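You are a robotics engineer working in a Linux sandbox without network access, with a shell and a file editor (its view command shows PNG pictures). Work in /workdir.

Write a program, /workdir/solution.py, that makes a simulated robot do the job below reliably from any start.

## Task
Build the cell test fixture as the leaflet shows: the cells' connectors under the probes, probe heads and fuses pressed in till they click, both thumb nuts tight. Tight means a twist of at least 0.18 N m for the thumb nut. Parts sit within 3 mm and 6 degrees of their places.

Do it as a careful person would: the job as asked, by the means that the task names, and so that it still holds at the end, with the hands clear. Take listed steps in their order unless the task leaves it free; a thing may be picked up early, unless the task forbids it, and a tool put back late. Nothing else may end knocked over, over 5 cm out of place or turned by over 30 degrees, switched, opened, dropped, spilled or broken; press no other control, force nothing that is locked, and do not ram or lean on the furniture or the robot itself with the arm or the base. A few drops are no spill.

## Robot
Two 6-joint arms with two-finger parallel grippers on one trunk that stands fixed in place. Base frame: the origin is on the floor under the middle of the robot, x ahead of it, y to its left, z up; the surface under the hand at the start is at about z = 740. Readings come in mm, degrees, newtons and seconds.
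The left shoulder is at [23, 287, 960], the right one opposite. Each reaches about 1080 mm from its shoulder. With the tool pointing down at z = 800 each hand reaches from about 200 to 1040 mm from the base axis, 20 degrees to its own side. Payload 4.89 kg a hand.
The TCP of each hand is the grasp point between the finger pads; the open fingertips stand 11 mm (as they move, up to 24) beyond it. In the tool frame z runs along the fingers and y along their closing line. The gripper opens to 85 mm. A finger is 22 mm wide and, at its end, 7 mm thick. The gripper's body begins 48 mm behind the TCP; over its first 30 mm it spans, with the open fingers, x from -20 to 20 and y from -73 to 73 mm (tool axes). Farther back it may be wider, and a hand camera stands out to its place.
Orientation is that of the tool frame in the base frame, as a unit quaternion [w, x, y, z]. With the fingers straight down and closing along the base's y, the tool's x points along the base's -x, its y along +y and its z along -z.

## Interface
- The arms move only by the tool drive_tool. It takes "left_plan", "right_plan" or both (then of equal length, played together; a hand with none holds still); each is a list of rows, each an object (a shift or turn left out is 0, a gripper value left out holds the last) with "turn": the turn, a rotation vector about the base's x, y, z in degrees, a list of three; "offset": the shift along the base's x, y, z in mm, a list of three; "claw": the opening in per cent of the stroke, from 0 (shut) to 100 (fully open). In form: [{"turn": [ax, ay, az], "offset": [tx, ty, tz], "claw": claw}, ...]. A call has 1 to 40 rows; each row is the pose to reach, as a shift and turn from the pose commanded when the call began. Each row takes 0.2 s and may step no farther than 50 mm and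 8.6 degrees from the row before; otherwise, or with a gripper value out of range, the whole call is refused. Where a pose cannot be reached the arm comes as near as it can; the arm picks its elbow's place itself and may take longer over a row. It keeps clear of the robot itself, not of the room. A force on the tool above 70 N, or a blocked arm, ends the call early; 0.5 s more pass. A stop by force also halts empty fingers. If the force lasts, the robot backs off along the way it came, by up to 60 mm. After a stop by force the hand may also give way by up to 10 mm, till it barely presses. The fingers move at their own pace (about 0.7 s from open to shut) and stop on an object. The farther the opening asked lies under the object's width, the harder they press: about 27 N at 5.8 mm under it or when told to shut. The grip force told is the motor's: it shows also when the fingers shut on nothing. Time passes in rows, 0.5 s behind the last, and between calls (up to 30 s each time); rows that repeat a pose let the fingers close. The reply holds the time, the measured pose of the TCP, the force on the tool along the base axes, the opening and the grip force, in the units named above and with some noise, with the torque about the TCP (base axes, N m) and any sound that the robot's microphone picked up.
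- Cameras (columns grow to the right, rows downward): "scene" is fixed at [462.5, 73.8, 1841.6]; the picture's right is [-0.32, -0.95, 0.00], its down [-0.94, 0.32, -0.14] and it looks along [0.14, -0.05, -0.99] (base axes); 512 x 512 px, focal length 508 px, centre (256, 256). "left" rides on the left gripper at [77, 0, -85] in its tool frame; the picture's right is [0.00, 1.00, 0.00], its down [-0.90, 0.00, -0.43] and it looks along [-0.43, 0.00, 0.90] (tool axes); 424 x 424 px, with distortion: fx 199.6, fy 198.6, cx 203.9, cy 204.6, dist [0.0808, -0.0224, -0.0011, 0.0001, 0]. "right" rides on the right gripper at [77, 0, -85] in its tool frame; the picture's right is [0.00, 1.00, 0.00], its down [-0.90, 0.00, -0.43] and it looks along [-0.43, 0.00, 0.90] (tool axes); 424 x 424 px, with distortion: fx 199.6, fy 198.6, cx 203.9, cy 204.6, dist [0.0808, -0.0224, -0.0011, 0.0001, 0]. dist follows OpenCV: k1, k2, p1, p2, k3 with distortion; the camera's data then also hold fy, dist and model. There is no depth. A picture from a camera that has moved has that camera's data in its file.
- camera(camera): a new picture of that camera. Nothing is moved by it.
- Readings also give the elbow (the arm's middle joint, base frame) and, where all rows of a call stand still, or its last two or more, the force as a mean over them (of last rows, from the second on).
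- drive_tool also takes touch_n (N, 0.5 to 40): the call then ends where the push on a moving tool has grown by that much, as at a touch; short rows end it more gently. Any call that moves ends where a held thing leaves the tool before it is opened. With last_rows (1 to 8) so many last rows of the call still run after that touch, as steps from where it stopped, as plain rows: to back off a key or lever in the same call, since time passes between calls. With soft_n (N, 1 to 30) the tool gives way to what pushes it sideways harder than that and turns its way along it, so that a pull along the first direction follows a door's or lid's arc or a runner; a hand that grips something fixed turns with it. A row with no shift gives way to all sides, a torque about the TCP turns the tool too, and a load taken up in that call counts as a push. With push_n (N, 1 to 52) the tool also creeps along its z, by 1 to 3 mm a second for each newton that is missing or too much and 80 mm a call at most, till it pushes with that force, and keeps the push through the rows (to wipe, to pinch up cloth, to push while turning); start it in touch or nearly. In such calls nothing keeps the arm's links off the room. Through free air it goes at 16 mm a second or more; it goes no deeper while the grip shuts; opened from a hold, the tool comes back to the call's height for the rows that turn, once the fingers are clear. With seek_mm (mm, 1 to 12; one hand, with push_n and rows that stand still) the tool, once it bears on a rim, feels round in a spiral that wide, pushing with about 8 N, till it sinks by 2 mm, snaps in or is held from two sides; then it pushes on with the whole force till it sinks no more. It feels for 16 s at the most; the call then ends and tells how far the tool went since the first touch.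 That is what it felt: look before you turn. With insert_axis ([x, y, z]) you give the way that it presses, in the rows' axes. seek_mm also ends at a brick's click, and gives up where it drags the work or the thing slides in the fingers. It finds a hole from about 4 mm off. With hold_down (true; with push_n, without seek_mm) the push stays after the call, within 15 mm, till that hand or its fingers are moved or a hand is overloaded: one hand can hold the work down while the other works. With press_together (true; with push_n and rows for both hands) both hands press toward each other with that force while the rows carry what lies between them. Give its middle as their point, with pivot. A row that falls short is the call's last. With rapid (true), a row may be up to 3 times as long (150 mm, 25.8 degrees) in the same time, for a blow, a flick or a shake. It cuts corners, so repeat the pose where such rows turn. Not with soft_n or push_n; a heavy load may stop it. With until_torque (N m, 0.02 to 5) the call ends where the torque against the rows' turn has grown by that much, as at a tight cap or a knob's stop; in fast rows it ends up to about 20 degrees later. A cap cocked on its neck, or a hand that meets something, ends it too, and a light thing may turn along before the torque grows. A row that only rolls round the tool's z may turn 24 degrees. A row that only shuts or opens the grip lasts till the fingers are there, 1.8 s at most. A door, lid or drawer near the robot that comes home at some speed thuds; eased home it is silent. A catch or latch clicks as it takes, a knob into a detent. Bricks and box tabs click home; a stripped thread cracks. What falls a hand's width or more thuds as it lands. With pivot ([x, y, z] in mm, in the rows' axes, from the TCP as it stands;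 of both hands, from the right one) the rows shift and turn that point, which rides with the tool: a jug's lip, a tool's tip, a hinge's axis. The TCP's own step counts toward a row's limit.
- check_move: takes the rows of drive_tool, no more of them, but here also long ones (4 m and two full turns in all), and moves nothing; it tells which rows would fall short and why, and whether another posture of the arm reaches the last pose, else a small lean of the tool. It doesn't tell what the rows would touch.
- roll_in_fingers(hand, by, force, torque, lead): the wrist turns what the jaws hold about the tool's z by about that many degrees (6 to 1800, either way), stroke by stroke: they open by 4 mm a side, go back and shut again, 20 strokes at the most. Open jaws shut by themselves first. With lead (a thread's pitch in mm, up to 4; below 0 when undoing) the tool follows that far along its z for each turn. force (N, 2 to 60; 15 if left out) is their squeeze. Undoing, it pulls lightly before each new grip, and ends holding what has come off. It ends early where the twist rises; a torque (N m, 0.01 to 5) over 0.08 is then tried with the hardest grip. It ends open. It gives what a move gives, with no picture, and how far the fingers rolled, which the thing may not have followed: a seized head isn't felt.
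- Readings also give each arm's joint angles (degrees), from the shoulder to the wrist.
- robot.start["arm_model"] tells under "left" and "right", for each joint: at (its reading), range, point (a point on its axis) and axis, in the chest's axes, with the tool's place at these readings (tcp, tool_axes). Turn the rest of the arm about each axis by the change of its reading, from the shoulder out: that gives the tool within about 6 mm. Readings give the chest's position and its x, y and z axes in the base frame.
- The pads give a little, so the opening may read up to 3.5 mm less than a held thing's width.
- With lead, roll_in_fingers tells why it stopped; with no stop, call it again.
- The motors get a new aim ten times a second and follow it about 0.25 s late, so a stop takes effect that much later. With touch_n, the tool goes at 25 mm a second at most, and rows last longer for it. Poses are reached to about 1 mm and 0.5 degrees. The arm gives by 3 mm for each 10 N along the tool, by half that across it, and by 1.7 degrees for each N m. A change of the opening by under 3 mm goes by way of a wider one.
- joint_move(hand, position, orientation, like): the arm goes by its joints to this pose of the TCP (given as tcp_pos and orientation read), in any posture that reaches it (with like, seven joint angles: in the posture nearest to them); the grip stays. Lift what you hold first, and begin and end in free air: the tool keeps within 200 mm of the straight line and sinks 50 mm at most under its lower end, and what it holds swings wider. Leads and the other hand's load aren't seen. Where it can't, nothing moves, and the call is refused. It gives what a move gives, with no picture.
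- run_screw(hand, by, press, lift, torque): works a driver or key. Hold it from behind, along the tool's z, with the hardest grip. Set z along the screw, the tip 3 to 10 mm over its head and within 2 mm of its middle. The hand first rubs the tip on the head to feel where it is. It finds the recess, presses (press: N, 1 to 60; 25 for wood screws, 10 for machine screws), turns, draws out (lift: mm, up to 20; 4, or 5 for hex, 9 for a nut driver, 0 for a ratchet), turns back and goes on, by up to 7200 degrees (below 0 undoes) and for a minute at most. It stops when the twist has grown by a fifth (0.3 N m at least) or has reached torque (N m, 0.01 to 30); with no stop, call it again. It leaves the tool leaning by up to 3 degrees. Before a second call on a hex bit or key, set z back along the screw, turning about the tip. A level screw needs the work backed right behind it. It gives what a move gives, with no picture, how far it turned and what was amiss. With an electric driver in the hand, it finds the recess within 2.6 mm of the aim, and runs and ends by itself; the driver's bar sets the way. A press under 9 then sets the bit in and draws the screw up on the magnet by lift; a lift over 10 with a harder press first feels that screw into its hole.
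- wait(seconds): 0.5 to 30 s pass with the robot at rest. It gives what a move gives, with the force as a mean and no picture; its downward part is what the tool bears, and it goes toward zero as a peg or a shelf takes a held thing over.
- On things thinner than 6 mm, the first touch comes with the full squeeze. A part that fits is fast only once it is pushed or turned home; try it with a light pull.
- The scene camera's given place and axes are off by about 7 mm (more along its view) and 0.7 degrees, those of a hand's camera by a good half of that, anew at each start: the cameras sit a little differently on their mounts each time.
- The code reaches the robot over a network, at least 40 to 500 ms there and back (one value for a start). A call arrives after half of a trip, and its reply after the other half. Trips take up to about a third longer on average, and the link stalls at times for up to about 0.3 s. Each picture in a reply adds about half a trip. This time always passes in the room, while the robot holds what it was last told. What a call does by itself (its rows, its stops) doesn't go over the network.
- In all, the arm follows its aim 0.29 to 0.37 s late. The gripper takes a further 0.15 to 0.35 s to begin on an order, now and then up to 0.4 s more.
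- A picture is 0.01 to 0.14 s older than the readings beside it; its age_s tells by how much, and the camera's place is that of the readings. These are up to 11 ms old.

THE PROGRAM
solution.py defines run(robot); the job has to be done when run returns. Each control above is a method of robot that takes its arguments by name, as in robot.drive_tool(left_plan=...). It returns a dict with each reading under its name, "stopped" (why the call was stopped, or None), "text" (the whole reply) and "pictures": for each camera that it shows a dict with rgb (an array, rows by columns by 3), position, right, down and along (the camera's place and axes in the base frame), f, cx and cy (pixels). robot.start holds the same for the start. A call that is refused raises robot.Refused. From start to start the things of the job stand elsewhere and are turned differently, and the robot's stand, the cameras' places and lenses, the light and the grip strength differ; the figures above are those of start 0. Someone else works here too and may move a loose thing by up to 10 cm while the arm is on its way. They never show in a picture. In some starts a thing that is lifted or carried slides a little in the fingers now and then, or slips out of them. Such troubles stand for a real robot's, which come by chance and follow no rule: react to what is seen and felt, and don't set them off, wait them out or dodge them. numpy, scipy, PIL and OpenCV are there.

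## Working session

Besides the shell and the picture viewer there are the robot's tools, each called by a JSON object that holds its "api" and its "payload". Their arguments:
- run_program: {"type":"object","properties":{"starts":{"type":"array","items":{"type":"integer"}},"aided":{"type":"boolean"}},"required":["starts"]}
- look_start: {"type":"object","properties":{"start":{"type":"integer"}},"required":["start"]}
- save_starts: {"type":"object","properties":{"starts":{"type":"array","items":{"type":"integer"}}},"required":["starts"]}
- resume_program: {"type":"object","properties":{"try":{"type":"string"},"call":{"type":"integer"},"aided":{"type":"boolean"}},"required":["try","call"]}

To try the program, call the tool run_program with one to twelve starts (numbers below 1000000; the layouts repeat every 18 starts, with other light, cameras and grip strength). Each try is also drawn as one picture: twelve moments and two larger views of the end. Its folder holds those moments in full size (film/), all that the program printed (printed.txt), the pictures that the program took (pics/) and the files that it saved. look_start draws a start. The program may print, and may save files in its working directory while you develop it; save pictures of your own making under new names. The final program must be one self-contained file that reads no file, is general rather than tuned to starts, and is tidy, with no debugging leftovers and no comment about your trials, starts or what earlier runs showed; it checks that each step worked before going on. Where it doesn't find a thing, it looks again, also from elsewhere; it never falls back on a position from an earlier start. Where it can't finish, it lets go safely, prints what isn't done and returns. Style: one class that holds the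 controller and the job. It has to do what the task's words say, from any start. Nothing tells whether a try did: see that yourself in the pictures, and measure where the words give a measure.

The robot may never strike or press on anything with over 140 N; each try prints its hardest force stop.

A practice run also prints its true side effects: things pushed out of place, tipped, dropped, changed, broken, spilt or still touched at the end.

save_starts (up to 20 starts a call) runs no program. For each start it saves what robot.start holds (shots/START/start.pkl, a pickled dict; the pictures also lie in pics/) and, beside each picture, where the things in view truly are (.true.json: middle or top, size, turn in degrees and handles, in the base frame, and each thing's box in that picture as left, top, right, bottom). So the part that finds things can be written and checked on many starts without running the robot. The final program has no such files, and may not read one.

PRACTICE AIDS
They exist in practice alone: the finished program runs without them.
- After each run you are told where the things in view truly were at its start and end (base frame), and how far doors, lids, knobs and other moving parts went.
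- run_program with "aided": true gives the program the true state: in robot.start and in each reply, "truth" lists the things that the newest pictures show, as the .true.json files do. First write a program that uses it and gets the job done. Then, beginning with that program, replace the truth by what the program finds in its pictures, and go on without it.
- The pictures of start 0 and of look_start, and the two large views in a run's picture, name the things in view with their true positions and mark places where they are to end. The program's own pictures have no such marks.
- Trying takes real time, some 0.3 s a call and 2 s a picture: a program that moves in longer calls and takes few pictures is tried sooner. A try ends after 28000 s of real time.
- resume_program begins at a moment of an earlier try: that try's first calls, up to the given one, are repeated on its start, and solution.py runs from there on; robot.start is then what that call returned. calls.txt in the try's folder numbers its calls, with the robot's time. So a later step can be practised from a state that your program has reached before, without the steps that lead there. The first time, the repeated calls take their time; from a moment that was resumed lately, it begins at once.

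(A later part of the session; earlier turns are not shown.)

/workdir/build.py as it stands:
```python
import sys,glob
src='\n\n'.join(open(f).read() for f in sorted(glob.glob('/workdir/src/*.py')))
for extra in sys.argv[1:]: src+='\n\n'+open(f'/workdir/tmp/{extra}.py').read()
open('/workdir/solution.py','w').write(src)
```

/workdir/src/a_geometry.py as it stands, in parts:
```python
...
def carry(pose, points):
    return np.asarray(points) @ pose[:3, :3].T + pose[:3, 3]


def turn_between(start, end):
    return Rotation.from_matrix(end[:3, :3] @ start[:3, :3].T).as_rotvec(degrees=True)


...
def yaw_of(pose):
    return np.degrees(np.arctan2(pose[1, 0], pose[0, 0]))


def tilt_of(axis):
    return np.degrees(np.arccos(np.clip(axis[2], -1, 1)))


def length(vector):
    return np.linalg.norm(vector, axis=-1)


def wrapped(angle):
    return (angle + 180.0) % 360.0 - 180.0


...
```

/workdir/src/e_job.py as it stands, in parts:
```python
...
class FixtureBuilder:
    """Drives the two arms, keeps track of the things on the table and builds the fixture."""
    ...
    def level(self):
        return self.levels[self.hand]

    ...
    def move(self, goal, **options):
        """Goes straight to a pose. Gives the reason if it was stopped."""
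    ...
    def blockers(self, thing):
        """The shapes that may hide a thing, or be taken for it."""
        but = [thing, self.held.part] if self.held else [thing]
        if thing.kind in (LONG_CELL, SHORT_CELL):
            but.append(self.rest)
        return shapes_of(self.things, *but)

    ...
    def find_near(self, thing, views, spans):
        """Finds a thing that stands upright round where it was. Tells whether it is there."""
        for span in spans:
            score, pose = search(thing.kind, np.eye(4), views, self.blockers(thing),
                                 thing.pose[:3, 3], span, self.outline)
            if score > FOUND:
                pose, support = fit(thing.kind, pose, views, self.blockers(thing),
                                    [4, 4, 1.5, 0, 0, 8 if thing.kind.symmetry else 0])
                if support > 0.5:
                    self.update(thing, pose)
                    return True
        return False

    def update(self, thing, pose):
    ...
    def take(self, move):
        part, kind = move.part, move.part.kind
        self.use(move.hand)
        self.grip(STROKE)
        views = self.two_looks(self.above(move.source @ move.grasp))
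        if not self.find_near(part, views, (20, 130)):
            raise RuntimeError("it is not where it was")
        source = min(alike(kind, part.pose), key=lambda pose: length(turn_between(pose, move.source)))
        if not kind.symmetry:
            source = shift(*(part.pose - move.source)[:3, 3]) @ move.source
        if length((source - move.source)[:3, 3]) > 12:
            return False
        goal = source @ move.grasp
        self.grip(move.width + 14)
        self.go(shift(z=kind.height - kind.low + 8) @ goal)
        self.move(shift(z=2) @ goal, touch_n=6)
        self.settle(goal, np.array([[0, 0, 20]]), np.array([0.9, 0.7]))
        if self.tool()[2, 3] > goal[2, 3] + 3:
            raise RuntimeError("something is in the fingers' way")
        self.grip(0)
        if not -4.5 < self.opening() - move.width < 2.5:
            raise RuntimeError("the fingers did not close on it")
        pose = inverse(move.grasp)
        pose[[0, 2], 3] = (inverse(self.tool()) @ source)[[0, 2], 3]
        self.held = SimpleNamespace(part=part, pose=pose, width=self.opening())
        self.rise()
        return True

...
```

```bash
cd /workdir && cat > tmp/debug.py <<'E'
import pickle as _pk, traceback as _tb, time as _tm
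_LOG = open('log.txt', 'w'); _FITS = []
NAMES={'base':'fixture base','long nest':'long cell nest','short nest':'short cell nest','long cell':'long reference cell','short cell':'short reference cell','sleeve':'spacer sleeve','bar':'probe bar','bush':'clamp bush','red fuse':'red fuse plug','yellow fuse':'yellow fuse plug'}
def _log(*a): print(*a, file=_LOG, flush=True)
def _r(v, n=1): return ','.join(f'{x:.{n}f}' for x in np.ravel(v))
def _p(p): return 'None' if p is None else f'({_r(p[:3,3])} y{yaw_of(p):.1f} t{tilt_of(p[:3,2]):.1f})'
class _Proxy:
    def __init__(s, r): s.r = r; s.start = r.start; s.Refused = r.Refused; s.n = 0; s.truth = []; s.b = None; s.keys = set(r.start)
    def __getattr__(s, name):
        f = getattr(s.r, name)
        def call(**k):
            o = f(**k); s.n += 1; h = s.b.hand
            if name == 'camera':
                s.truth = o.get('truth', []); return o
            opts = {a: b for a, b in k.items() if 'plan' not in a and a not in('insert_axis','hand')}
            rows = k.get(h + '_plan', [{}])
            new = {a: b for a, b in o.items() if a not in s.keys and a != 'truth' and 'allow' not in a}
            extra = [l for l in o['text'].split('\n') if not l.startswith(('clock', 'left_', 'right_', 'chest', 'left joints', 'right joints'))]
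            _log(f"  #{s.n} {h[0]} {name[:4]} n{len(rows)}", 'claw%.0f' % rows[-1]['claw'] if 'claw' in rows[-1] else _r(rows[-1].get('offset', [])), opts or '', '->', _r(o[h + '_tcp_pos']), 'F', _r(o[h + '_force']), 'T', _r(o[h + '_wrist_torque'], 2), 'w', o[h + '_width'], o[h + '_grasp_force'], ' | '.join(extra))
            return o
        return call
def _true(kind, pose):
    c = [t for t in _R.truth if t['name'] == NAMES.get(kind.name, kind.name)]
    if not c or pose is None: return ''
    mid = carry(pose, [0, 0, kind.height / 2]); t = min(c, key=lambda t: length(np.array(t['centre']) - mid))
    return f"err {_r(mid - t['centre'])} yaw {wrapped((yaw_of(pose) - t['yaw']) * 360 / kind.symmetry) * kind.symmetry / 360 if kind.symmetry else 0:.1f} tilt {t['tilt']}"
_fit0, _search0, _view0 = fit, search, make_view
def make_view(*a):
    v = _view0(*a); v.n = _R.n; v.hand = _R.b.hand; return v
def fit(kind, pose, views, blockers, spread, *a, **k):
    out, sup = _fit0(kind, pose, views, blockers, spread, *a, **k)
    tool = _R.b.tool(); held = _R.b.held and _R.b.held.part.kind is kind and not blockers
    d = (out - pose)[:3, 3]
    _log(f"    {'HOLD' if held else 'fit'} {kind.name} v{[v.n for v in views]} {_p(out)} sup {sup:.2f} d(tool) {_r(d @ tool[:3, :3], 2)} rot {_r(turn_between(pose, out) @ tool[:3, :3])}", _true(kind, out))
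    _FITS.append(dict(kind=kind.name, start=pose, out=out, sup=sup, held=bool(held), tool=tool, spread=spread, blockers=[([tuple(b) for b in B], P) for B, P in blockers], views=[dict(n=v.n, hand=v.hand, mount=v.mount.copy(), blockers=[([tuple(b) for b in B], P) for B, P in v.blockers]) for v in views]))
    return out, sup
def search(kind, stance, views, blockers, middle, span, *a, **k):
    sc, pose = _search0(kind, stance, views, blockers, middle, span, *a, **k)
    _log(f"    search {kind.name} span {span} {sc:.2f} {_p(pose)}"); return sc, pose
def _wrap(name, before=None, after=None):
    f = getattr(FixtureBuilder, name, None)
    if f is None: return
    def g(s, *a, **k):
        if before: _log(before(s, *a))
        try: o = f(s, *a, **k)
        except RuntimeError as e:
            _log(f'!! {name}: {e}'); raise
        if after: _log(after(s, o, *a))
        return o
    setattr(FixtureBuilder, name, g)
_wrap('install', lambda s, p: f'== {p.kind.name} at #{_R.n} t={s.reading["clock"]}')
_wrap('plan', None, lambda s, m, *a: f'  PLAN {m.hand} cost {m.cost:.0f} w {m.width} lean {tilt_of(-m.grasp[:3,2]):.0f} to {m.anchor.kind.name if m.anchor else "table"} {_p(m.target)} from {_p(m.source)}')
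_wrap('calibrate', None, lambda s, o: f'  CAL {s.hand} level {s.level():.2f} mount {_r(s.mounts[s.hand], 2)}')
_wrap('put', lambda s, m: '  PUT', None)
_run0 = run
def run(robot):
    global _R
    _R = _Proxy(robot); init = FixtureBuilder.__init__
    def keep(s, r): _R.b = s; init(s, r)
    FixtureBuilder.__init__ = keep
    t = _tm.process_time()
    try: _run0(_R)
    except Exception: _log(_tb.format_exc()); print(_tb.format_exc()[-400:])
    _log(f'END calls {_R.n} cpu {_tm.process_time() - t:.0f}')
    _pk.dump(_FITS, open('fits.pkl', 'wb'))
E
python3 build.py debug && python3 -c "import solution" && rm -f log.txt
```

```text
(no output)
```

{"api": "run_program", "payload": {"starts": [3], "aided": true}}

```text
start 3: the program ran to its end; ended at 185 s after 78 calls; force stops 0; side effects: none; picture: runs/009_start3/film.png
truly, at the start (base frame, mm): fixture base middle [653.0, 140.0, 776.0], turned -90.0 degrees; long cell nest middle [595.0, 436.0, 747.0], turned -167.0 degrees; long reference cell middle [768.0, 454.0, 756.0], turned -10.0 degrees; short cell nest middle [471.0, 149.0, 747.0], turned -21.0 degrees; short reference cell middle [753.0, 369.0, 756.0], turned -10.0 degrees; probe bar middle [765.0, 134.0, 749.0], turned -85.0 degrees; spacer sleeve middle [765.0, -163.0, 753.0], turned 71.0 degrees; clamp bush middle [687.0, -50.0, 745.0], turned 170.0 degrees; spacer sleeve middle [722.0, -8.0, 753.0], turned -170.0 degrees; clamp bush middle [918.0, -86.0, 745.0], turned -15.0 degrees; thumb nut middle [738.0, -229.0, 750.0], turned -29.0 degrees; probe head middle [477.0, 44.0, 759.0], turned 11.0 degrees; thumb nut middle [455.0, -166.0, 750.0], turned 160.0 degrees; probe head middle [719.0, -112.0, 759.0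], turned -43.0 degrees; red fuse plug middle [645.0, -39.0, 755.0], turned 57.0 degrees; yellow fuse plug middle [580.0, -283.0, 755.0], turned -143.0 degrees
truly, at the end (base frame, mm): fixture base middle [653.0, 140.0, 776.0], turned -90.0 degrees; long cell nest middle [568.0, 490.0, 747.0], turned -168.0 degrees; long reference cell middle [768.0, 454.0, 756.0], turned -10.0 degrees; short cell nest middle [471.0, 149.0, 747.0], turned -21.0 degrees; short reference cell middle [753.0, 369.0, 756.0], turned -10.0 degrees; probe bar middle [765.0, 134.0, 749.0], turned -85.0 degrees; spacer sleeve middle [765.0, -163.0, 753.0], turned 71.0 degrees; clamp bush middle [687.0, -50.0, 745.0], turned 170.0 degrees; spacer sleeve middle [722.0, -8.0, 753.0], turned -170.0 degrees; clamp bush middle [918.0, -86.0, 745.0], turned -15.0 degrees; thumb nut middle [738.0, -229.0, 750.0], turned -29.0 degrees; probe head middle [477.0, 44.0, 759.0], turned 11.0 degrees; thumb nut middle [455.0, -166.0, 750.0], turned 160.0 degrees; probe head middle [719.0, -112.0, 759.0], turned -43.0 degrees; red fuse plug middle [645.0, -39.0, 755.0], turned 57.0 degrees; yellow fuse plug middle [580.0, -283.0, 755.0], turned -143.0 degrees
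^
  File "solution.py", line 1113, in build
    self.install(part)
    ~~~~~~~~~~~~^^^^^^
  File "solution.py", line 1165, in g
    try: o = f(s, *a, **k)
             ~^^^^^^^^^^^^
  File "solution.py", line 1104, in install
    if self.take(move):
       ~~~~~~~~~^^^^^^
  File "solution.py", line 1026, in take
    raise RuntimeError("it is not where it was")
RuntimeError: it is not where it was
```

```bash
cd /workdir && cut -c1-210 runs/009_start3/log.txt | head -120
```

```text
  #1 r driv n8 -218.9,-114.7,0.0  -> 432.1,-482.4,1076.7 F 0.9,-0.1,0.3 T 0.03,0.02,-0.02 w 85.0 0.0 
  #2 r driv n3 -1.1,1.2,-56.7  -> 429.6,-481.0,1019.8 F 0.3,0.1,-0.3 T 0.03,0.01,0.03 w 85.0 0.0 
  #3 l driv n2 claw100  -> 540.2,150.6,1080.8 F 0.0,0.3,0.1 T -0.01,0.01,-0.02 w 85.3 0.1 
  #4 l driv n9 19.8,279.4,0.0  -> 557.5,429.5,1081.8 F 1.0,-1.0,0.2 T 0.02,0.02,0.00 w 85.3 0.1 
  #5 l driv n5 1.2,0.2,-121.3  -> 559.0,432.0,957.6 F -0.7,0.2,0.0 T 0.02,0.03,0.00 w 85.3 0.1 
  #7 l driv n9 0.5,-301.0,1.2  -> 563.3,124.9,961.4 F -0.7,-0.2,-0.1 T -0.05,0.02,0.00 w 85.3 0.2 
  #9 l driv n3 0.0,0.0,58.6  -> 562.7,125.6,1019.6 F 0.5,0.0,-0.9 T 0.00,0.01,-0.04 w 85.3 0.0 
  #10 l driv n11 -133.0,354.8,0.2  -> 426.9,484.2,1016.7 F -0.5,0.1,-0.7 T 0.00,0.04,-0.01 w 85.3 0.0 
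  #11 r driv n2 claw100  -> 429.7,-480.8,1019.9 F 0.7,0.1,-0.3 T 0.00,-0.02,0.00 w 85.0 0.0 
  #12 r driv n11 130.1,350.4,-0.1  -> 561.0,-128.1,1017.0 F 0.4,0.7,0.5 T 0.00,-0.01,-0.02 w 85.0 0.1 
  #13 r driv n3 -0.5,-0.9,-58.5  -> 560.4,-131.4,958.9 F 0.5,0.8,0.6 T -0.02,0.01,0.03 w 85.0 0.0 
  #15 r driv n9 -0.2,-299.3,0.5  -> 557.1,-430.2,961.9 F 0.3,0.1,-0.5 T 0.00,0.04,-0.02 w 85.0 0.1 
    search leaflet span 640 0.64 (863.7,167.0,740.0 y0.0 t0.0)
  #17 r driv n2 claw100  -> 557.1,-430.0,961.8 F -0.5,0.3,0.1 T 0.02,-0.01,-0.01 w 85.0 0.1 
  #18 r driv n14 261.5,350.0,-0.9  -> 818.1,-80.2,962.3 F -0.8,-0.3,-0.4 T 0.00,-0.03,-0.03 w 85.0 0.0 
  #20 r driv n23 -16.8,-281.5,-1.0  -> 802.9,-360.6,959.8 F 0.2,0.2,0.8 T 0.02,-0.01,0.00 w 85.0 0.1 
  #21 r driv n4 -2.3,-38.4,-0.1  -> 801.3,-398.4,959.4 F -0.3,-0.2,0.0 T 0.02,0.02,0.01 w 85.0 0.0 
  #23 r driv n13 -60.6,69.2,0.3  -> 739.5,-328.5,960.9 F 0.0,0.5,-0.1 T 0.00,0.01,-0.01 w 85.0 0.0 
  #25 r driv n3 -0.2,0.8,59.5  -> 738.3,-329.1,1019.9 F 0.6,-0.2,-0.2 T 0.01,0.01,-0.01 w 85.0 0.0 
  #26 r driv n10 -308.9,-151.2,0.0  -> 431.9,-478.9,1016.5 F -1.0,-0.4,-0.6 T 0.05,-0.01,0.00 w 85.0 0.1 
  #27 l driv n2 claw100  -> 427.1,484.1,1016.8 F -0.5,0.2,-0.4 T -0.03,0.01,-0.01 w 85.3 0.1 
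  #28 l driv n10 312.9,-154.1,0.0  -> 739.7,327.5,1019.2 F 1.2,0.8,-0.6 T -0.01,-0.02,0.02 w 85.3 0.1 
  #29 l driv n3 0.1,1.2,-58.0  -> 741.3,331.0,962.3 F 0.3,-0.1,0.1 T 0.00,-0.02,0.02 w 85.3 0.1 
  #31 l driv n13 59.4,69.5,-1.1  -> 800.2,400.4,959.2 F -0.1,0.1,-0.6 T 0.03,-0.03,-0.01 w 85.3 0.1 
  #33 l driv n23 17.5,-281.8,0.4  -> 818.8,118.2,959.7 F 0.1,0.3,0.5 T 0.03,0.00,-0.03 w 85.3 0.1 
  #34 l driv n4 2.4,-38.4,0.0  -> 820.6,79.3,961.2 F -0.5,0.6,-0.6 T -0.03,0.02,0.02 w 85.3 0.1 
    search leaflet span 640 0.57 (848.2,182.6,740.0 y0.0 t0.0)
    search base span 640 0.68 (654.7,138.3,740.0 y-86.4 t0.0)
    search parts holder span 640 0.51 (598.5,-140.5,740.0 y-92.2 t0.0)
    search cell rest span 640 0.76 (763.4,413.4,740.0 y79.2 t0.0)
    search long nest span 640 0.77 (595.0,436.6,740.0 y11.1 t0.0)
    search short nest span 640 0.50 (473.0,148.2,740.0 y159.0 t0.0)
    search long cell span 25 0.52 (769.9,454.1,754.0 y-9.3 t0.0)
    search short cell span 25 0.64 (754.8,368.6,754.0 y-9.6 t0.0)
    search bar span 640 0.65 (764.8,129.7,740.0 y96.9 t0.0)
  #36 l driv n2 claw0  -> 820.7,79.5,961.2 F 0.2,-0.2,-1.2 T -0.01,-0.04,0.03 w 0.0 27.3 
  #37 l driv n14 -317.6,169.3,0.6  -> 501.9,249.9,961.6 F 0.4,0.3,-0.5 T 0.00,-0.02,-0.01 w 0.0 27.6 
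  #38 l driv n4 0.4,-0.4,-91.4  -> 503.2,251.0,870.1 F 0.1,-0.2,0.1 T -0.02,-0.04,0.01 w 0.0 27.2 
  #39 l driv n3 0.2,1.0,-74.9  -> 501.0,250.3,796.0 F 0.4,-0.4,-0.3 T -0.03,-0.01,-0.02 w 0.0 27.6 
  #40 l driv n40 0.0,0.0,0.0 {'push_n': 4} -> 501.3,250.0,763.8 F -1.4,0.4,5.8 T -0.04,0.06,0.00 w 0.0 27.7 
  #41 l driv n6 0.0,0.0,0.0 {'push_n': 4} -> 501.3,250.0,763.8 F -1.8,1.2,4.4 T 0.03,0.08,0.00 w 0.0 27.4 
  #42 l driv n4 0.0,0.0,110.0  -> 499.3,250.0,869.4 F 0.4,-0.4,-0.2 T -0.02,-0.02,-0.02 w 0.0 27.6 
  #43 l driv n2 claw100  -> 499.1,250.0,869.5 F -0.2,-0.5,0.0 T -0.01,-0.02,0.01 w 85.1 0.0 
  #44 l driv n21 155.6,-111.7,0.5  -> 656.2,137.7,872.8 F 0.7,-0.3,-0.1 T -0.01,0.03,0.00 w 85.1 0.1 
  #46 l driv n14 -0.7,0.3,38.6  -> 656.3,138.9,911.8 F 0.6,-0.5,0.2 T 0.01,0.03,0.02 w 85.1 0.0 
  #48 l driv n14 -0.8,-0.3,-40.9  -> 655.7,137.5,869.6 F 0.1,0.5,0.7 T 0.01,0.05,-0.04 w 85.1 0.0 
  #50 l driv n13 -0.5,0.4,40.2  -> 654.6,139.7,910.1 F -0.7,0.2,-0.3 T 0.04,0.01,0.01 w 85.1 0.0 
  CAL left level 740.00 mount 0.47,-1.19,6.26,0.23,0.08,-0.07
  #52 l driv n4 -0.1,0.7,110.0  -> 653.1,142.5,1021.0 F -0.1,-0.4,-0.6 T -0.02,0.04,0.01 w 85.1 0.1 
  #53 l driv n18 -223.9,338.9,-0.5  -> 430.7,475.1,1019.4 F 0.1,0.4,0.1 T 0.00,0.03,0.01 w 85.1 0.1 
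  #54 r driv n2 claw0  -> 432.1,-478.9,1016.5 F 0.2,0.3,-0.3 T 0.05,0.01,-0.02 w 0.0 27.3 
  #55 r driv n11 70.1,357.9,0.0  -> 497.2,-123.0,1019.4 F -0.2,0.0,-0.5 T -0.01,-0.02,0.00 w 0.0 27.8 
  #56 r driv n5 5.0,2.0,-149.4  -> 508.4,-118.8,866.4 F 0.0,-0.3,1.1 T -0.01,0.00,-0.01 w 0.0 27.4 
  #57 r driv n3 0.0,0.0,-75.0  -> 507.9,-120.6,795.5 F -0.5,0.2,0.0 T 0.03,-0.04,-0.01 w 0.0 27.6 
  #58 r driv n40 0.0,0.0,0.0 {'push_n': 4} -> 508.2,-120.8,763.9 F -1.3,-0.4,3.2 T -0.03,-0.04,-0.02 w 0.0 27.6 
  #59 r driv n6 0.0,0.0,0.0 {'push_n': 4} -> 508.2,-120.8,763.9 F -0.7,-1.0,2.2 T -0.02,-0.01,0.02 w 0.0 27.9 
  #60 r driv n4 0.0,0.0,110.0  -> 507.9,-119.1,870.5 F 0.0,0.2,-0.3 T 0.02,0.01,0.01 w 0.0 27.8 
  #61 r driv n2 claw100  -> 507.9,-119.0,870.4 F 0.3,-0.6,-1.1 T -0.04,-0.01,-0.01 w 84.6 0.1 
  #62 r driv n18 90.5,-20.6,-2.0  -> 598.6,-142.5,871.1 F -0.3,-0.5,-0.5 T 0.02,0.00,0.01 w 84.6 0.0 
  #64 r driv n14 -0.0,1.0,39.5  -> 598.7,-139.9,910.1 F 1.1,-0.2,-1.1 T 0.01,0.00,0.02 w 84.6 0.1 
  #66 r driv n14 -0.1,-0.3,-40.0  -> 599.8,-140.4,871.0 F 0.6,-0.3,-1.1 T -0.04,-0.04,0.01 w 84.6 0.0 
  #68 r driv n14 -0.6,-0.1,39.6  -> 597.6,-140.8,909.9 F 0.0,0.1,-0.1 T -0.02,0.00,0.00 w 84.6 0.0 
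  CAL right level 740.10 mount 6.11,2.83,7.14,0.09,0.36,0.12
    search probe head span 640 0.78 (479.4,43.9,740.1 y13.0 t0.0)
    search probe head span 640 0.75 (718.8,-112.6,740.1 y143.1 t0.0)
    search red fuse span 640 0.43 (643.0,-41.5,740.1 y59.6 t0.0)
    search yellow fuse span 640 0.65 (581.3,-283.3,740.1 y44.7 t0.0)
    search sleeve span 640 0.48 (766.2,-164.7,740.1 y0.0 t0.0)
    search sleeve span 640 0.44 (723.6,-8.3,740.1 y0.0 t0.0)
    search thumb nut span 640 0.82 (458.1,-167.1,740.1 y0.0 t0.0)
    search thumb nut span 640 0.77 (737.8,-231.1,740.1 y0.0 t0.0)
    search bush span 640 0.83 (688.0,-51.0,740.1 y0.0 t0.0)
    search bush span 640 0.82 (917.9,-86.5,740.1 y0.0 t0.0)
== long nest at #69 t=165.2
  PLAN left cost 14 w 48.6 lean 0 to base (-45.0,9.5,18.0 y180.0 t0.0) from (595.0,436.6,740.0 y-168.9 t0.0)
  #70 r driv n4 -0.5,-0.1,110.1  -> 597.1,-141.1,1021.2 F -0.2,-0.5,-0.1 T 0.04,0.02,-0.03 w 84.6 0.0 
  #71 r driv n21 -167.4,-339.1,-0.6  -> 428.7,-479.2,1018.6 F 0.2,-0.3,0.1 T 0.00,0.02,-0.01 w 84.6 0.1 
  #72 l driv n2 claw100  -> 430.6,475.1,1019.4 F -0.4,0.4,-0.7 T 0.01,-0.02,-0.03 w 85.1 0.1 
  #73 l driv n15 150.9,30.1,0.0  -> 580.4,506.9,1019.0 F 0.0,0.2,-0.2 T 0.01,0.00,0.02 w 85.1 0.0 
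  #74 l driv n6 0.6,-0.8,-183.6  -> 580.0,507.7,838.2 F -0.1,0.4,-0.3 T 0.02,-0.03,0.01 w 85.1 0.1 
  #76 l driv n3 14.3,-69.9,1.3  -> 593.7,439.2,841.1 F 0.0,0.4,0.3 T 0.01,0.01,-0.01 w 85.1 0.1 
  #77 l driv n2 1.3,-2.6,-35.5  -> 595.4,436.8,804.7 F 0.0,0.2,0.9 T 0.01,0.02,0.00 w 85.1 0.1 
    search long nest span 20 0.70 (595.5,436.1,740.0 y13.0 t0.0)
    fit long nest v[75, 78] (595.6,434.9,740.0 y12.9 t0.0) sup 0.42 d(tool) 1.10,0.16,0.04 rot 0.0,-0.0,0.1 err 27.6,-55.1,-0.0 yaw 0.9 tilt 0
    search long nest span 130 0.70 (595.8,435.8,740.0 y12.5 t0.0)
    fit long nest v[75, 78] (595.6,434.9,740.0 y12.9 t0.0) sup 0.42 d(tool) 0.78,0.37,0.04 rot -0.0,0.0,-0.3 err 27.6,-55.1,-0.0 yaw 0.9 tilt 0
!! install: it is not where it was
Traceback (most recent call last):
  File "solution.py", line 1182, in run
    try: _run0(_R)
         ~~~~~^^^^
  File "solution.py", line 1118, in run
    FixtureBuilder(robot).build()
    ~~~~~~~~~~~~~~~~~~~~~~~~~~~^^
  File "solution.py", line 1113, in build
    self.install(part)
    ~~~~~~~~~~~~^^^^^^
  File "solution.py", line 1165, in g
    try: o = f(s, *a, **k)
             ~^^^^^^^^^^^^
  File "solution.py", line 1104, in install
    if self.take(move):
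       ~~~~~~~~~^^^^^^
  File "solution.py", line 1026, in take
    raise RuntimeError("it is not where it was")
RuntimeError: it is not where it was

END calls 78 cpu 28
```

```bash
cd /workdir && python3 - <<'E'
s=open('src/e_job.py').read()
s=s.replace('''        if not self.find_near(part, views, (20, 130)):
            raise RuntimeError("it is not where it was")
        source =''','''        if not self.find_near(part, views[-1:], (20, 130)):
            raise RuntimeError("it is not where it was")
        if length((part.pose - move.source)[:3, 3]) < 8:
            part.pose = fit(kind, part.pose, views, self.blockers(part),
                            [2, 2, 1.5, 0, 0, 4 if kind.symmetry else 0], (3, 2, 1.5))[0]
        source =''').replace("> 12:\n            return False","> 8:\n            return False")
s=s.replace("if support > 0.5:\n                    self.update","if support > 0.35:\n                    self.update")
open('src/e_job.py','w').write(s)
E
python3 build.py debug
```

```text
(no output)
```

{"api": "run_program", "payload": {"starts": [3], "aided": true}}

```text
start 3: the program ran to its end; ended at 608 s after 239 calls; force stops 0; side effects: none; picture: runs/010_start3/film.png
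truly, at the start (base frame, mm): fixture base middle [653.0, 140.0, 776.0], turned -90.0 degrees; long cell nest middle [595.0, 436.0, 747.0], turned -167.0 degrees; long reference cell middle [768.0, 454.0, 756.0], turned -10.0 degrees; short cell nest middle [471.0, 149.0, 747.0], turned -21.0 degrees; short reference cell middle [753.0, 369.0, 756.0], turned -10.0 degrees; probe bar middle [765.0, 134.0, 749.0], turned -85.0 degrees; spacer sleeve middle [765.0, -163.0, 753.0], turned 71.0 degrees; clamp bush middle [687.0, -50.0, 745.0], turned 170.0 degrees; spacer sleeve middle [722.0, -8.0, 753.0], turned -170.0 degrees; clamp bush middle [918.0, -86.0, 745.0], turned -15.0 degrees; thumb nut middle [738.0, -229.0, 750.0], turned -29.0 degrees; probe head middle [477.0, 44.0, 759.0], turned 11.0 degrees; thumb nut middle [455.0, -166.0, 750.0], turned 160.0 degrees; probe head middle [719.0, -112.0, 759.0], turned -43.0 degrees; red fuse plug middle [645.0, -39.0, 755.0], turned 57.0 degrees; yellow fuse plug middle [580.0, -283.0, 755.0], turned -143.0 degrees
truly, at the end (base frame, mm): fixture base middle [653.0, 140.0, 776.0], turned -90.0 degrees; long cell nest middle [662.0, 185.0, 765.0], turned 90.0 degrees; long reference cell middle [661.0, 185.0, 769.0], turned 0.0 degrees; short cell nest middle [677.0, 117.0, 765.0], turned 90.0 degrees; short reference cell middle [676.0, 117.0, 769.0], turned 0.0 degrees; probe bar middle [765.0, 134.0, 749.0], turned -85.0 degrees; spacer sleeve middle [695.0, 49.0, 771.0], turned 99.0 degrees; clamp bush middle [687.0, -50.0, 745.0], turned 170.0 degrees; spacer sleeve middle [722.0, -8.0, 753.0], turned -170.0 degrees; clamp bush middle [918.0, -86.0, 745.0], turned -15.0 degrees; thumb nut middle [738.0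, -229.0, 750.0], turned -29.0 degrees; probe head middle [477.0, 44.0, 759.0], turned 11.0 degrees; thumb nut middle [455.0, -166.0, 750.0], turned 160.0 degrees; probe head middle [719.0, -112.0, 759.0], turned -43.0 degrees; red fuse plug middle [645.0, -39.0, 755.0], turned 57.0 degrees; yellow fuse plug middle [580.0, -283.0, 755.0], turned -143.0 degrees
^
  File "solution.py", line 1116, in build
    self.install(part)
    ~~~~~~~~~~~~^^^^^^
  File "solution.py", line 1168, in g
    try: o = f(s, *a, **k)
             ~^^^^^^^^^^^^
  File "solution.py", line 1107, in install
    if self.take(move):
       ~~~~~~~~~^^^^^^
  File "solution.py", line 1026, in take
    raise RuntimeError("it is not where it was")
RuntimeError: it is not where it was
```

```bash
cd /workdir && cat > tmp/show.sh <<'E'
#!/bin/bash
# compact log: drops plain free moves
awk -v from="${2:-==}" 'index($0,from){on=1} on' $1/log.txt | grep -vE '^  #[0-9]+ . driv n[0-9]+ (-?[0-9.,-]+|claw100)  -> .* [0-9.]+ $' | grep -vE "touch_n.* [0-9.]+ $" | sed -e 's/ T [-0-9.,]* w/ w/' -e 's/0.0,0.0,0.0 //' -e 's/ t0.0)/)/g' -e 's/ tilt 0$//' | cut -c1-${3:-170}
E
chmod +x tmp/show.sh; tmp/show.sh runs/010_start3 | grep -v -e search -e '^ *File' -e '~~'| head -95
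```

```text
== long nest at #69 t=165.7
  PLAN left cost 14 w 48.6 lean 0 to base (-45.0,9.5,18.0 y180.0) from (595.0,436.6,740.0 y-168.9)
    fit long nest v[78] (595.2,434.9,740.0 y12.8) sup 0.83 d(tool) 0.06,0.29,-0.02 rot 0.0,0.0,0.2 err 0.2,-1.1,0.0 yaw -0.2
    fit long nest v[75, 78] (595.4,435.1,739.9 y12.9) sup 0.88 d(tool) -0.09,-0.16,0.14 rot -0.0,-0.0,-0.0 err 0.4,-0.9,-0.1 yaw -0.1
  #79 l driv n2 claw74  -> 595.4,437.1,804.9 F 0.0,-0.8,-0.6 w 62.3 0.1 
  #83 l driv n2 claw0  -> 595.8,434.7,762.5 F -0.6,-0.3,-0.3 w 48.4 37.8 
  PUT
    HOLD long nest v[85] (595.5,436.4,794.5 y-166.9 t0.1) sup 0.84 d(tool) -0.25,0.02,0.02 rot -0.0,-0.2,-0.4 err 0.4,-0.6,-0.5 yaw 0.1
    HOLD long nest v[89] (663.2,182.6,795.2 y90.3 t0.1) sup 0.84 d(tool) -1.52,-0.16,-0.13 rot 0.0,0.1,0.0 err 1.2,-0.4,0.2 yaw 0.3
    fit base v[89] (653.4,139.4,740.0 y-89.8) sup 0.98 d(tool) 0.24,0.19,0.00 rot -0.0,0.0,0.2 err 0.4,-0.6,-0.0 yaw 0.2
    HOLD long nest v[91] (662.5,184.4,773.3 y90.3 t0.1) sup 0.82 d(tool) 0.06,-0.15,-0.02 rot 0.0,0.1,0.0 err 0.6,-0.6,-0.7 yaw 0.3
    fit base v[91] (653.3,139.4,739.9 y-89.8) sup 0.94 d(tool) 0.09,0.02,0.14 rot 0.0,-0.0,-0.0 err 0.3,-0.6,-0.1 yaw 0.2
  #96 l driv n17 {'push_n': 5} -> 660.9,184.8,780.1 F -1.5,1.2,3.7 w 48.4 37.8 
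  #97 l driv n10 {'push_n': 8} -> 660.9,184.7,780.1 F -3.5,-1.0,7.5 w 48.4 37.4 
  #98 l driv n2 claw67  -> 660.9,184.7,780.1 F -0.4,-0.1,-0.5 w 56.3 0.0 
== short nest at #100 t=253.8
  PLAN left cost 13 w 48.6 lean 0 to base (22.6,24.5,18.0 y180.0) from (472.4,147.3,740.0 y159.1)
    fit short nest v[106] (415.2,183.7,741.1 y169.8) sup 0.78 d(tool) -0.65,0.13,-1.11 rot -0.0,-0.0,2.2 err 2.2,-3.3,1.1 yaw -0.2
  PLAN left cost 12 w 48.6 lean 0 to base (22.6,24.5,18.0 y180.0) from (415.2,183.7,741.1 y-10.2)
    fit short nest v[114] (400.3,194.2,740.4 y171.4) sup 0.85 d(tool) 0.10,0.66,0.69 rot 0.0,-0.0,0.7 err 1.3,-0.8,0.4 yaw 0.4
  PLAN left cost 12 w 48.6 lean 0 to base (22.6,24.5,18.0 y180.0) from (400.3,194.2,740.4 y-8.6)
    fit short nest v[121] (400.2,194.5,740.7 y171.5) sup 0.88 d(tool) 0.89,0.24,-0.32 rot 0.0,0.0,0.6 err 1.2,-0.5,0.7 yaw 0.5
    fit short nest v[118, 121] (400.1,194.2,740.1 y171.5) sup 0.92 d(tool) -0.38,0.00,0.63 rot 0.0,-0.0,0.0 err 1.1,-0.8,0.1 yaw 0.5
  #122 l driv n2 claw74  -> 402.1,195.1,806.0 F 0.2,0.6,0.3 w 62.5 0.0 
  #128 l driv n2 claw0  -> 399.9,195.1,762.8 F -0.2,0.5,0.7 w 49.6 37.3 
  PUT
    HOLD short nest v[130] (403.7,194.3,795.5 y-8.3) sup 0.71 d(tool) 0.46,0.80,-0.19 rot 0.0,-0.0,0.2 err 0.7,-0.6,0.5 yaw 0.7
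    HOLD short nest v[132] (675.8,116.0,795.0 y90.4 t0.8) sup 0.81 d(tool) 1.28,-1.27,-0.61 rot 0.0,0.8,-0.1 err -0.1,0.0,1.0 yaw 0.4 tilt 1
    fit base v[132] (653.0,139.1,739.7 y-89.8) sup 0.89 d(tool) -0.22,-0.81,0.18 rot 0.0,0.0,0.2 err 0.0,-0.9,-0.3 yaw 0.2
    HOLD short nest v[134] (679.1,116.8,772.8 y90.4 t0.2) sup 0.92 d(tool) -0.12,0.21,-0.07 rot 0.0,0.0,-0.2 err -0.9,-0.1,0.8 yaw 0.4 tilt 1
    fit base v[134] (653.2,139.2,739.5 y-89.8) sup 0.86 d(tool) -0.19,0.11,0.23 rot -0.0,-0.0,-0.0 err 0.2,-0.8,-0.5 yaw 0.2
  #137 l driv n17 {'push_n': 5} -> 677.6,116.9,781.0 F -1.5,-0.7,4.1 w 49.6 36.7 
  #138 l driv n10 {'push_n': 8} -> 677.5,116.8,781.1 F -1.3,-0.7,7.1 w 49.6 37.5 
  #139 l driv n2 claw67  -> 677.5,116.7,781.1 F -0.6,0.0,0.0 w 57.1 0.0 
== long cell at #141 t=346.3
  PLAN left cost 19 w 37 lean 0 to base (-45.0,9.5,27.0 y90.0) from (769.9,454.1,754.0 y-9.3)
    fit long cell v[149] (770.0,453.4,750.9 y-9.9) sup 0.81 d(tool) -1.60,0.05,3.07 rot 0.0,0.0,0.6 err 2.0,-0.6,-2.6 yaw 0.1
    fit long cell v[146, 149] (770.2,453.2,750.6 y-9.9) sup 0.74 d(tool) -0.16,-0.19,0.29 rot err 2.2,-0.8,-2.9 yaw 0.1
  #150 l driv n2 claw60  -> 770.5,454.6,804.7 F -0.8,-0.1,0.5 w 51.1 0.1 
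  #154 l driv n2 claw0  -> 770.5,453.3,773.9 F 1.1,-0.2,0.0 w 37.0 37.1 
  PUT
    HOLD long cell v[156] (771.9,451.7,796.4 y-9.7 t1.0) sup 0.77 d(tool) -0.42,-0.35,-0.14 rot 0.0,1.2,-0.1 err 3.0,-0.3,-3.1 yaw 0.3 tilt 1
    HOLD long cell v[160] (662.1,185.6,794.9 y0.5 t0.1) sup 0.77 d(tool) 0.20,-0.16,-0.01 rot 0.0,-0.1,-0.2 err 2.1,-0.4,-3.6 yaw 0.5 tilt 1
    fit base v[160] (653.5,139.2,740.0 y-89.8) sup 0.97 d(tool) 0.24,0.53,-0.57 rot 0.0,0.0,0.2 err 0.5,-0.8,0.0 yaw 0.2
    HOLD long cell v[162] (662.3,184.1,779.3 y0.0 t0.1) sup 0.77 d(tool) 0.05,0.13,-0.06 rot 0.0,-0.0,0.0 err 2.3,0.1,-3.2 yaw 0.0 tilt 1
    fit base v[162] (653.5,139.3,739.8 y-89.8) sup 0.95 d(tool) -0.00,0.12,0.23 rot err 0.5,-0.7,-0.2 yaw 0.2
  #169 l driv n16 {'push_n': 5} -> 662.7,184.4,790.0 F 0.4,2.1,4.9 w 37.0 37.9 
  #170 l driv n10 {'push_n': 8} -> 662.7,184.4,790.0 F -1.7,1.2,6.8 w 37.0 37.9 
  #171 l driv n2 claw53  -> 662.7,184.4,790.0 F -0.4,0.2,-0.6 w 44.6 0.1 
== short cell at #173 t=423.8
  PLAN left cost 19 w 38 lean 0 to base (22.6,24.5,27.0 y90.0) from (753.8,368.6,754.0 y-9.6)
    fit short cell v[179] (754.9,368.7,750.4 y-10.0) sup 0.76 d(tool) -2.65,0.02,3.63 rot -0.0,0.0,0.5 err 1.9,-0.3,-3.1 yaw -0.0
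    fit short cell v[176, 179] (753.7,368.7,751.0 y-9.9) sup 0.72 d(tool) 1.23,-0.19,-0.58 rot 0.0,-0.0,-0.2 err 0.7,-0.3,-2.5 yaw 0.1
  #180 l driv n2 claw61  -> 753.4,367.8,804.7 F -0.6,-0.2,0.0 w 53.0 0.0 
  #184 l driv n2 claw0  -> 753.5,369.3,773.9 F 0.7,-0.4,-0.2 w 37.7 37.5 
  PUT
    HOLD short cell v[186] (753.8,368.4,796.7 y-9.2 t1.8) sup 0.71 d(tool) -1.73,-0.14,0.07 rot -0.0,1.9,-0.7 err 2.9,-0.6,-2.8 yaw 0.8
    HOLD short cell v[190] (677.1,118.5,794.1 y0.6 t0.5) sup 0.79 d(tool) 0.45,-0.15,0.14 rot 0.0,0.6,-0.1 err 2.1,-0.5,-3.4 yaw 0.6 tilt 2
    fit base v[190] (653.0,139.0,739.7 y-89.8) sup 0.88 d(tool) -0.05,-0.84,0.13 rot 0.0,-0.0,0.2 err 0.0,-1.0,-0.3 yaw 0.2
    HOLD short cell v[192] (677.3,116.7,779.6 y0.4 t0.2) sup 0.74 d(tool) 0.30,0.12,0.02 rot 0.0,0.0,-0.2 err 2.3,-0.3,-2.9 yaw 1.4 tilt 3
    fit base v[192] (653.2,139.0,739.8 y-89.8) sup 0.87 d(tool) -0.15,-0.03,-0.09 rot err 0.2,-1.0,-0.2 yaw 0.2
  #194 l driv n16 {'push_n': 5} -> 675.8,116.5,790.0 F -0.9,-0.4,2.4 w 37.7 37.5 
  #195 l driv n10 {'push_n': 8} -> 675.8,116.5,789.9 F -1.7,0.8,8.8 w 37.7 37.1 
  #196 l driv n2 claw54  -> 675.8,116.5,790.0 F 0.1,0.4,0.3 w 45.6 0.0 
== sleeve at #198 t=490.7
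  PLAN right cost 13 w 18 lean 0 to base (90.0,42.5,18.0 y120.0) from (766.2,-164.7,740.1 y0.0)
    fit sleeve v[207] (765.9,-163.7,740.1 y-0.0) sup 0.89 d(tool) 0.80,-0.41,0.04 rot -0.0,-0.0,0.0 err 0.9,-0.7,0.1 yaw 0.0
    fit sleeve v[204, 207] (765.7,-163.8,740.5 y-0.0) sup 0.95 d(tool) 0.27,-0.11,-0.40 rot -0.0,-0.0,0.0 err 0.7,-0.8,0.5 yaw 0.0
  #208 r driv n2 claw38  -> 764.7,-164.6,803.1 F -0.9,0.2,-1.0 w 32.2 0.0 
  #213 r driv n2 claw0  -> 765.2,-164.6,776.3 F -0.4,-0.1,-0.2 w 17.0 37.9 
  PUT
    HOLD sleeve v[215] (765.9,-168.0,794.2 y0.0 t0.9) sup 0.95 d(tool) -0.35,-0.60,0.06 rot -0.0,-0.9,-0.0 err 0.7,-1.0,0.2 yaw 0.0 tilt 1
    HOLD sleeve v[218] (695.9,49.6,832.8 y30.3 t0.1) sup 0.81 d(tool) 0.83,-0.32,0.09 rot -0.0,0.2,-0.0 err 0.9,-0.4,-0.2 yaw 0.0 tilt 1
    fit base v[218] (652.5,138.6,739.9 y-89.6) sup 0.85 d(tool) 0.08,0.21,-0.14 rot 0.0,0.0,-0.0 err -0.5,-1.4,-0.1 yaw 0.4
    HOLD sleeve v[220] (695.1,50.1,819.7 y30.7 t0.3) sup 0.90 d(tool) 0.30,0.11,0.03 rot -0.0,0.2,-0.0 err 0.1,-0.8,-0.3 yaw 0.0 tilt 1
    fit base v[220] (652.2,138.6,739.9 y-89.6) sup 0.83 d(tool) 0.25,0.12,-0.04 rot 0.0,-0.0,-0.0 err -0.8,-1.4,-0.1 yaw 0.4
  #226 r driv n40 {'push_n': 5} -> 695.5,49.7,794.3 F -2.0,-0.6,5.9 w 17.0 37.7 
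  #227 r driv n10 {'push_n': 8} -> 695.6,49.7,794.3 F -0.6,0.5,7.8 w 17.0 38.0 
  #228 r driv n2 claw31  -> 695.6,49.7,794.3 F -0.8,0.4,-0.7 w 25.5 0.0 
== sleeve at #230 t=582.5
  PLAN left cost 16 w 18 lean 0 to base (-90.0,42.5,18.0 y30.0) from (723.6,-8.3,740.1 y-60.0)
    fit sleeve v[239] (726.5,-15.5,740.1 y-0.0) sup 0.16 d(tool) 1.43,0.14,-0.04 rot err 4.5,-7.5,0.1 yaw 0.0
    fit sleeve v[239] (726.5,-15.5,740.1 y-0.0) sup 0.16 d(tool) 1.43,0.14,-0.04 rot err 4.5,-7.5,0.1 yaw 0.0
!! install: it is not where it was
Traceback (most recent call last):
RuntimeError: it is not where it was

END calls 239 cpu 277
```

```bash
cd /workdir && ls . src tmp runs && wc -l src/*.py
```

```text
.:
build.py
pics
runs
shots
solution.py
src
start0
tmp

runs:
002_start1
003_start4
004_start4
005_start4
006_start4
007_start4
008_start18
008_start19
008_start20
008_start21
008_start22
008_start23
008_start24
008_start25
008_start26
009_start3
010_start3

src:
a_geometry.py
b_parts.py
c_vision.py
d_arms.py
e_job.py

tmp:
a.png
b.png
base_x.py
cal0.py
col.py
data.py
debug.py
geo.py
leaf0.png
leaf1.png
leaf2.png
lib.py
m_base.py
m_base2.py
m_parts.py
meas.py
mounts.pkl
o1
o2
ortho.py
s0.png
s4.png
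scenes0.png
scenes1.png
scenes2.png
sheet.png
sheet.py
show.sh
t_find.py
t_mask.py
t_mos.py
t_mos2.py
t_plan.py
tones.py
tr.py
x4.npy
  186 src/a_geometry.py
  118 src/b_parts.py
  270 src/c_vision.py
   54 src/d_arms.py
  485 src/e_job.py
 1113 total
```

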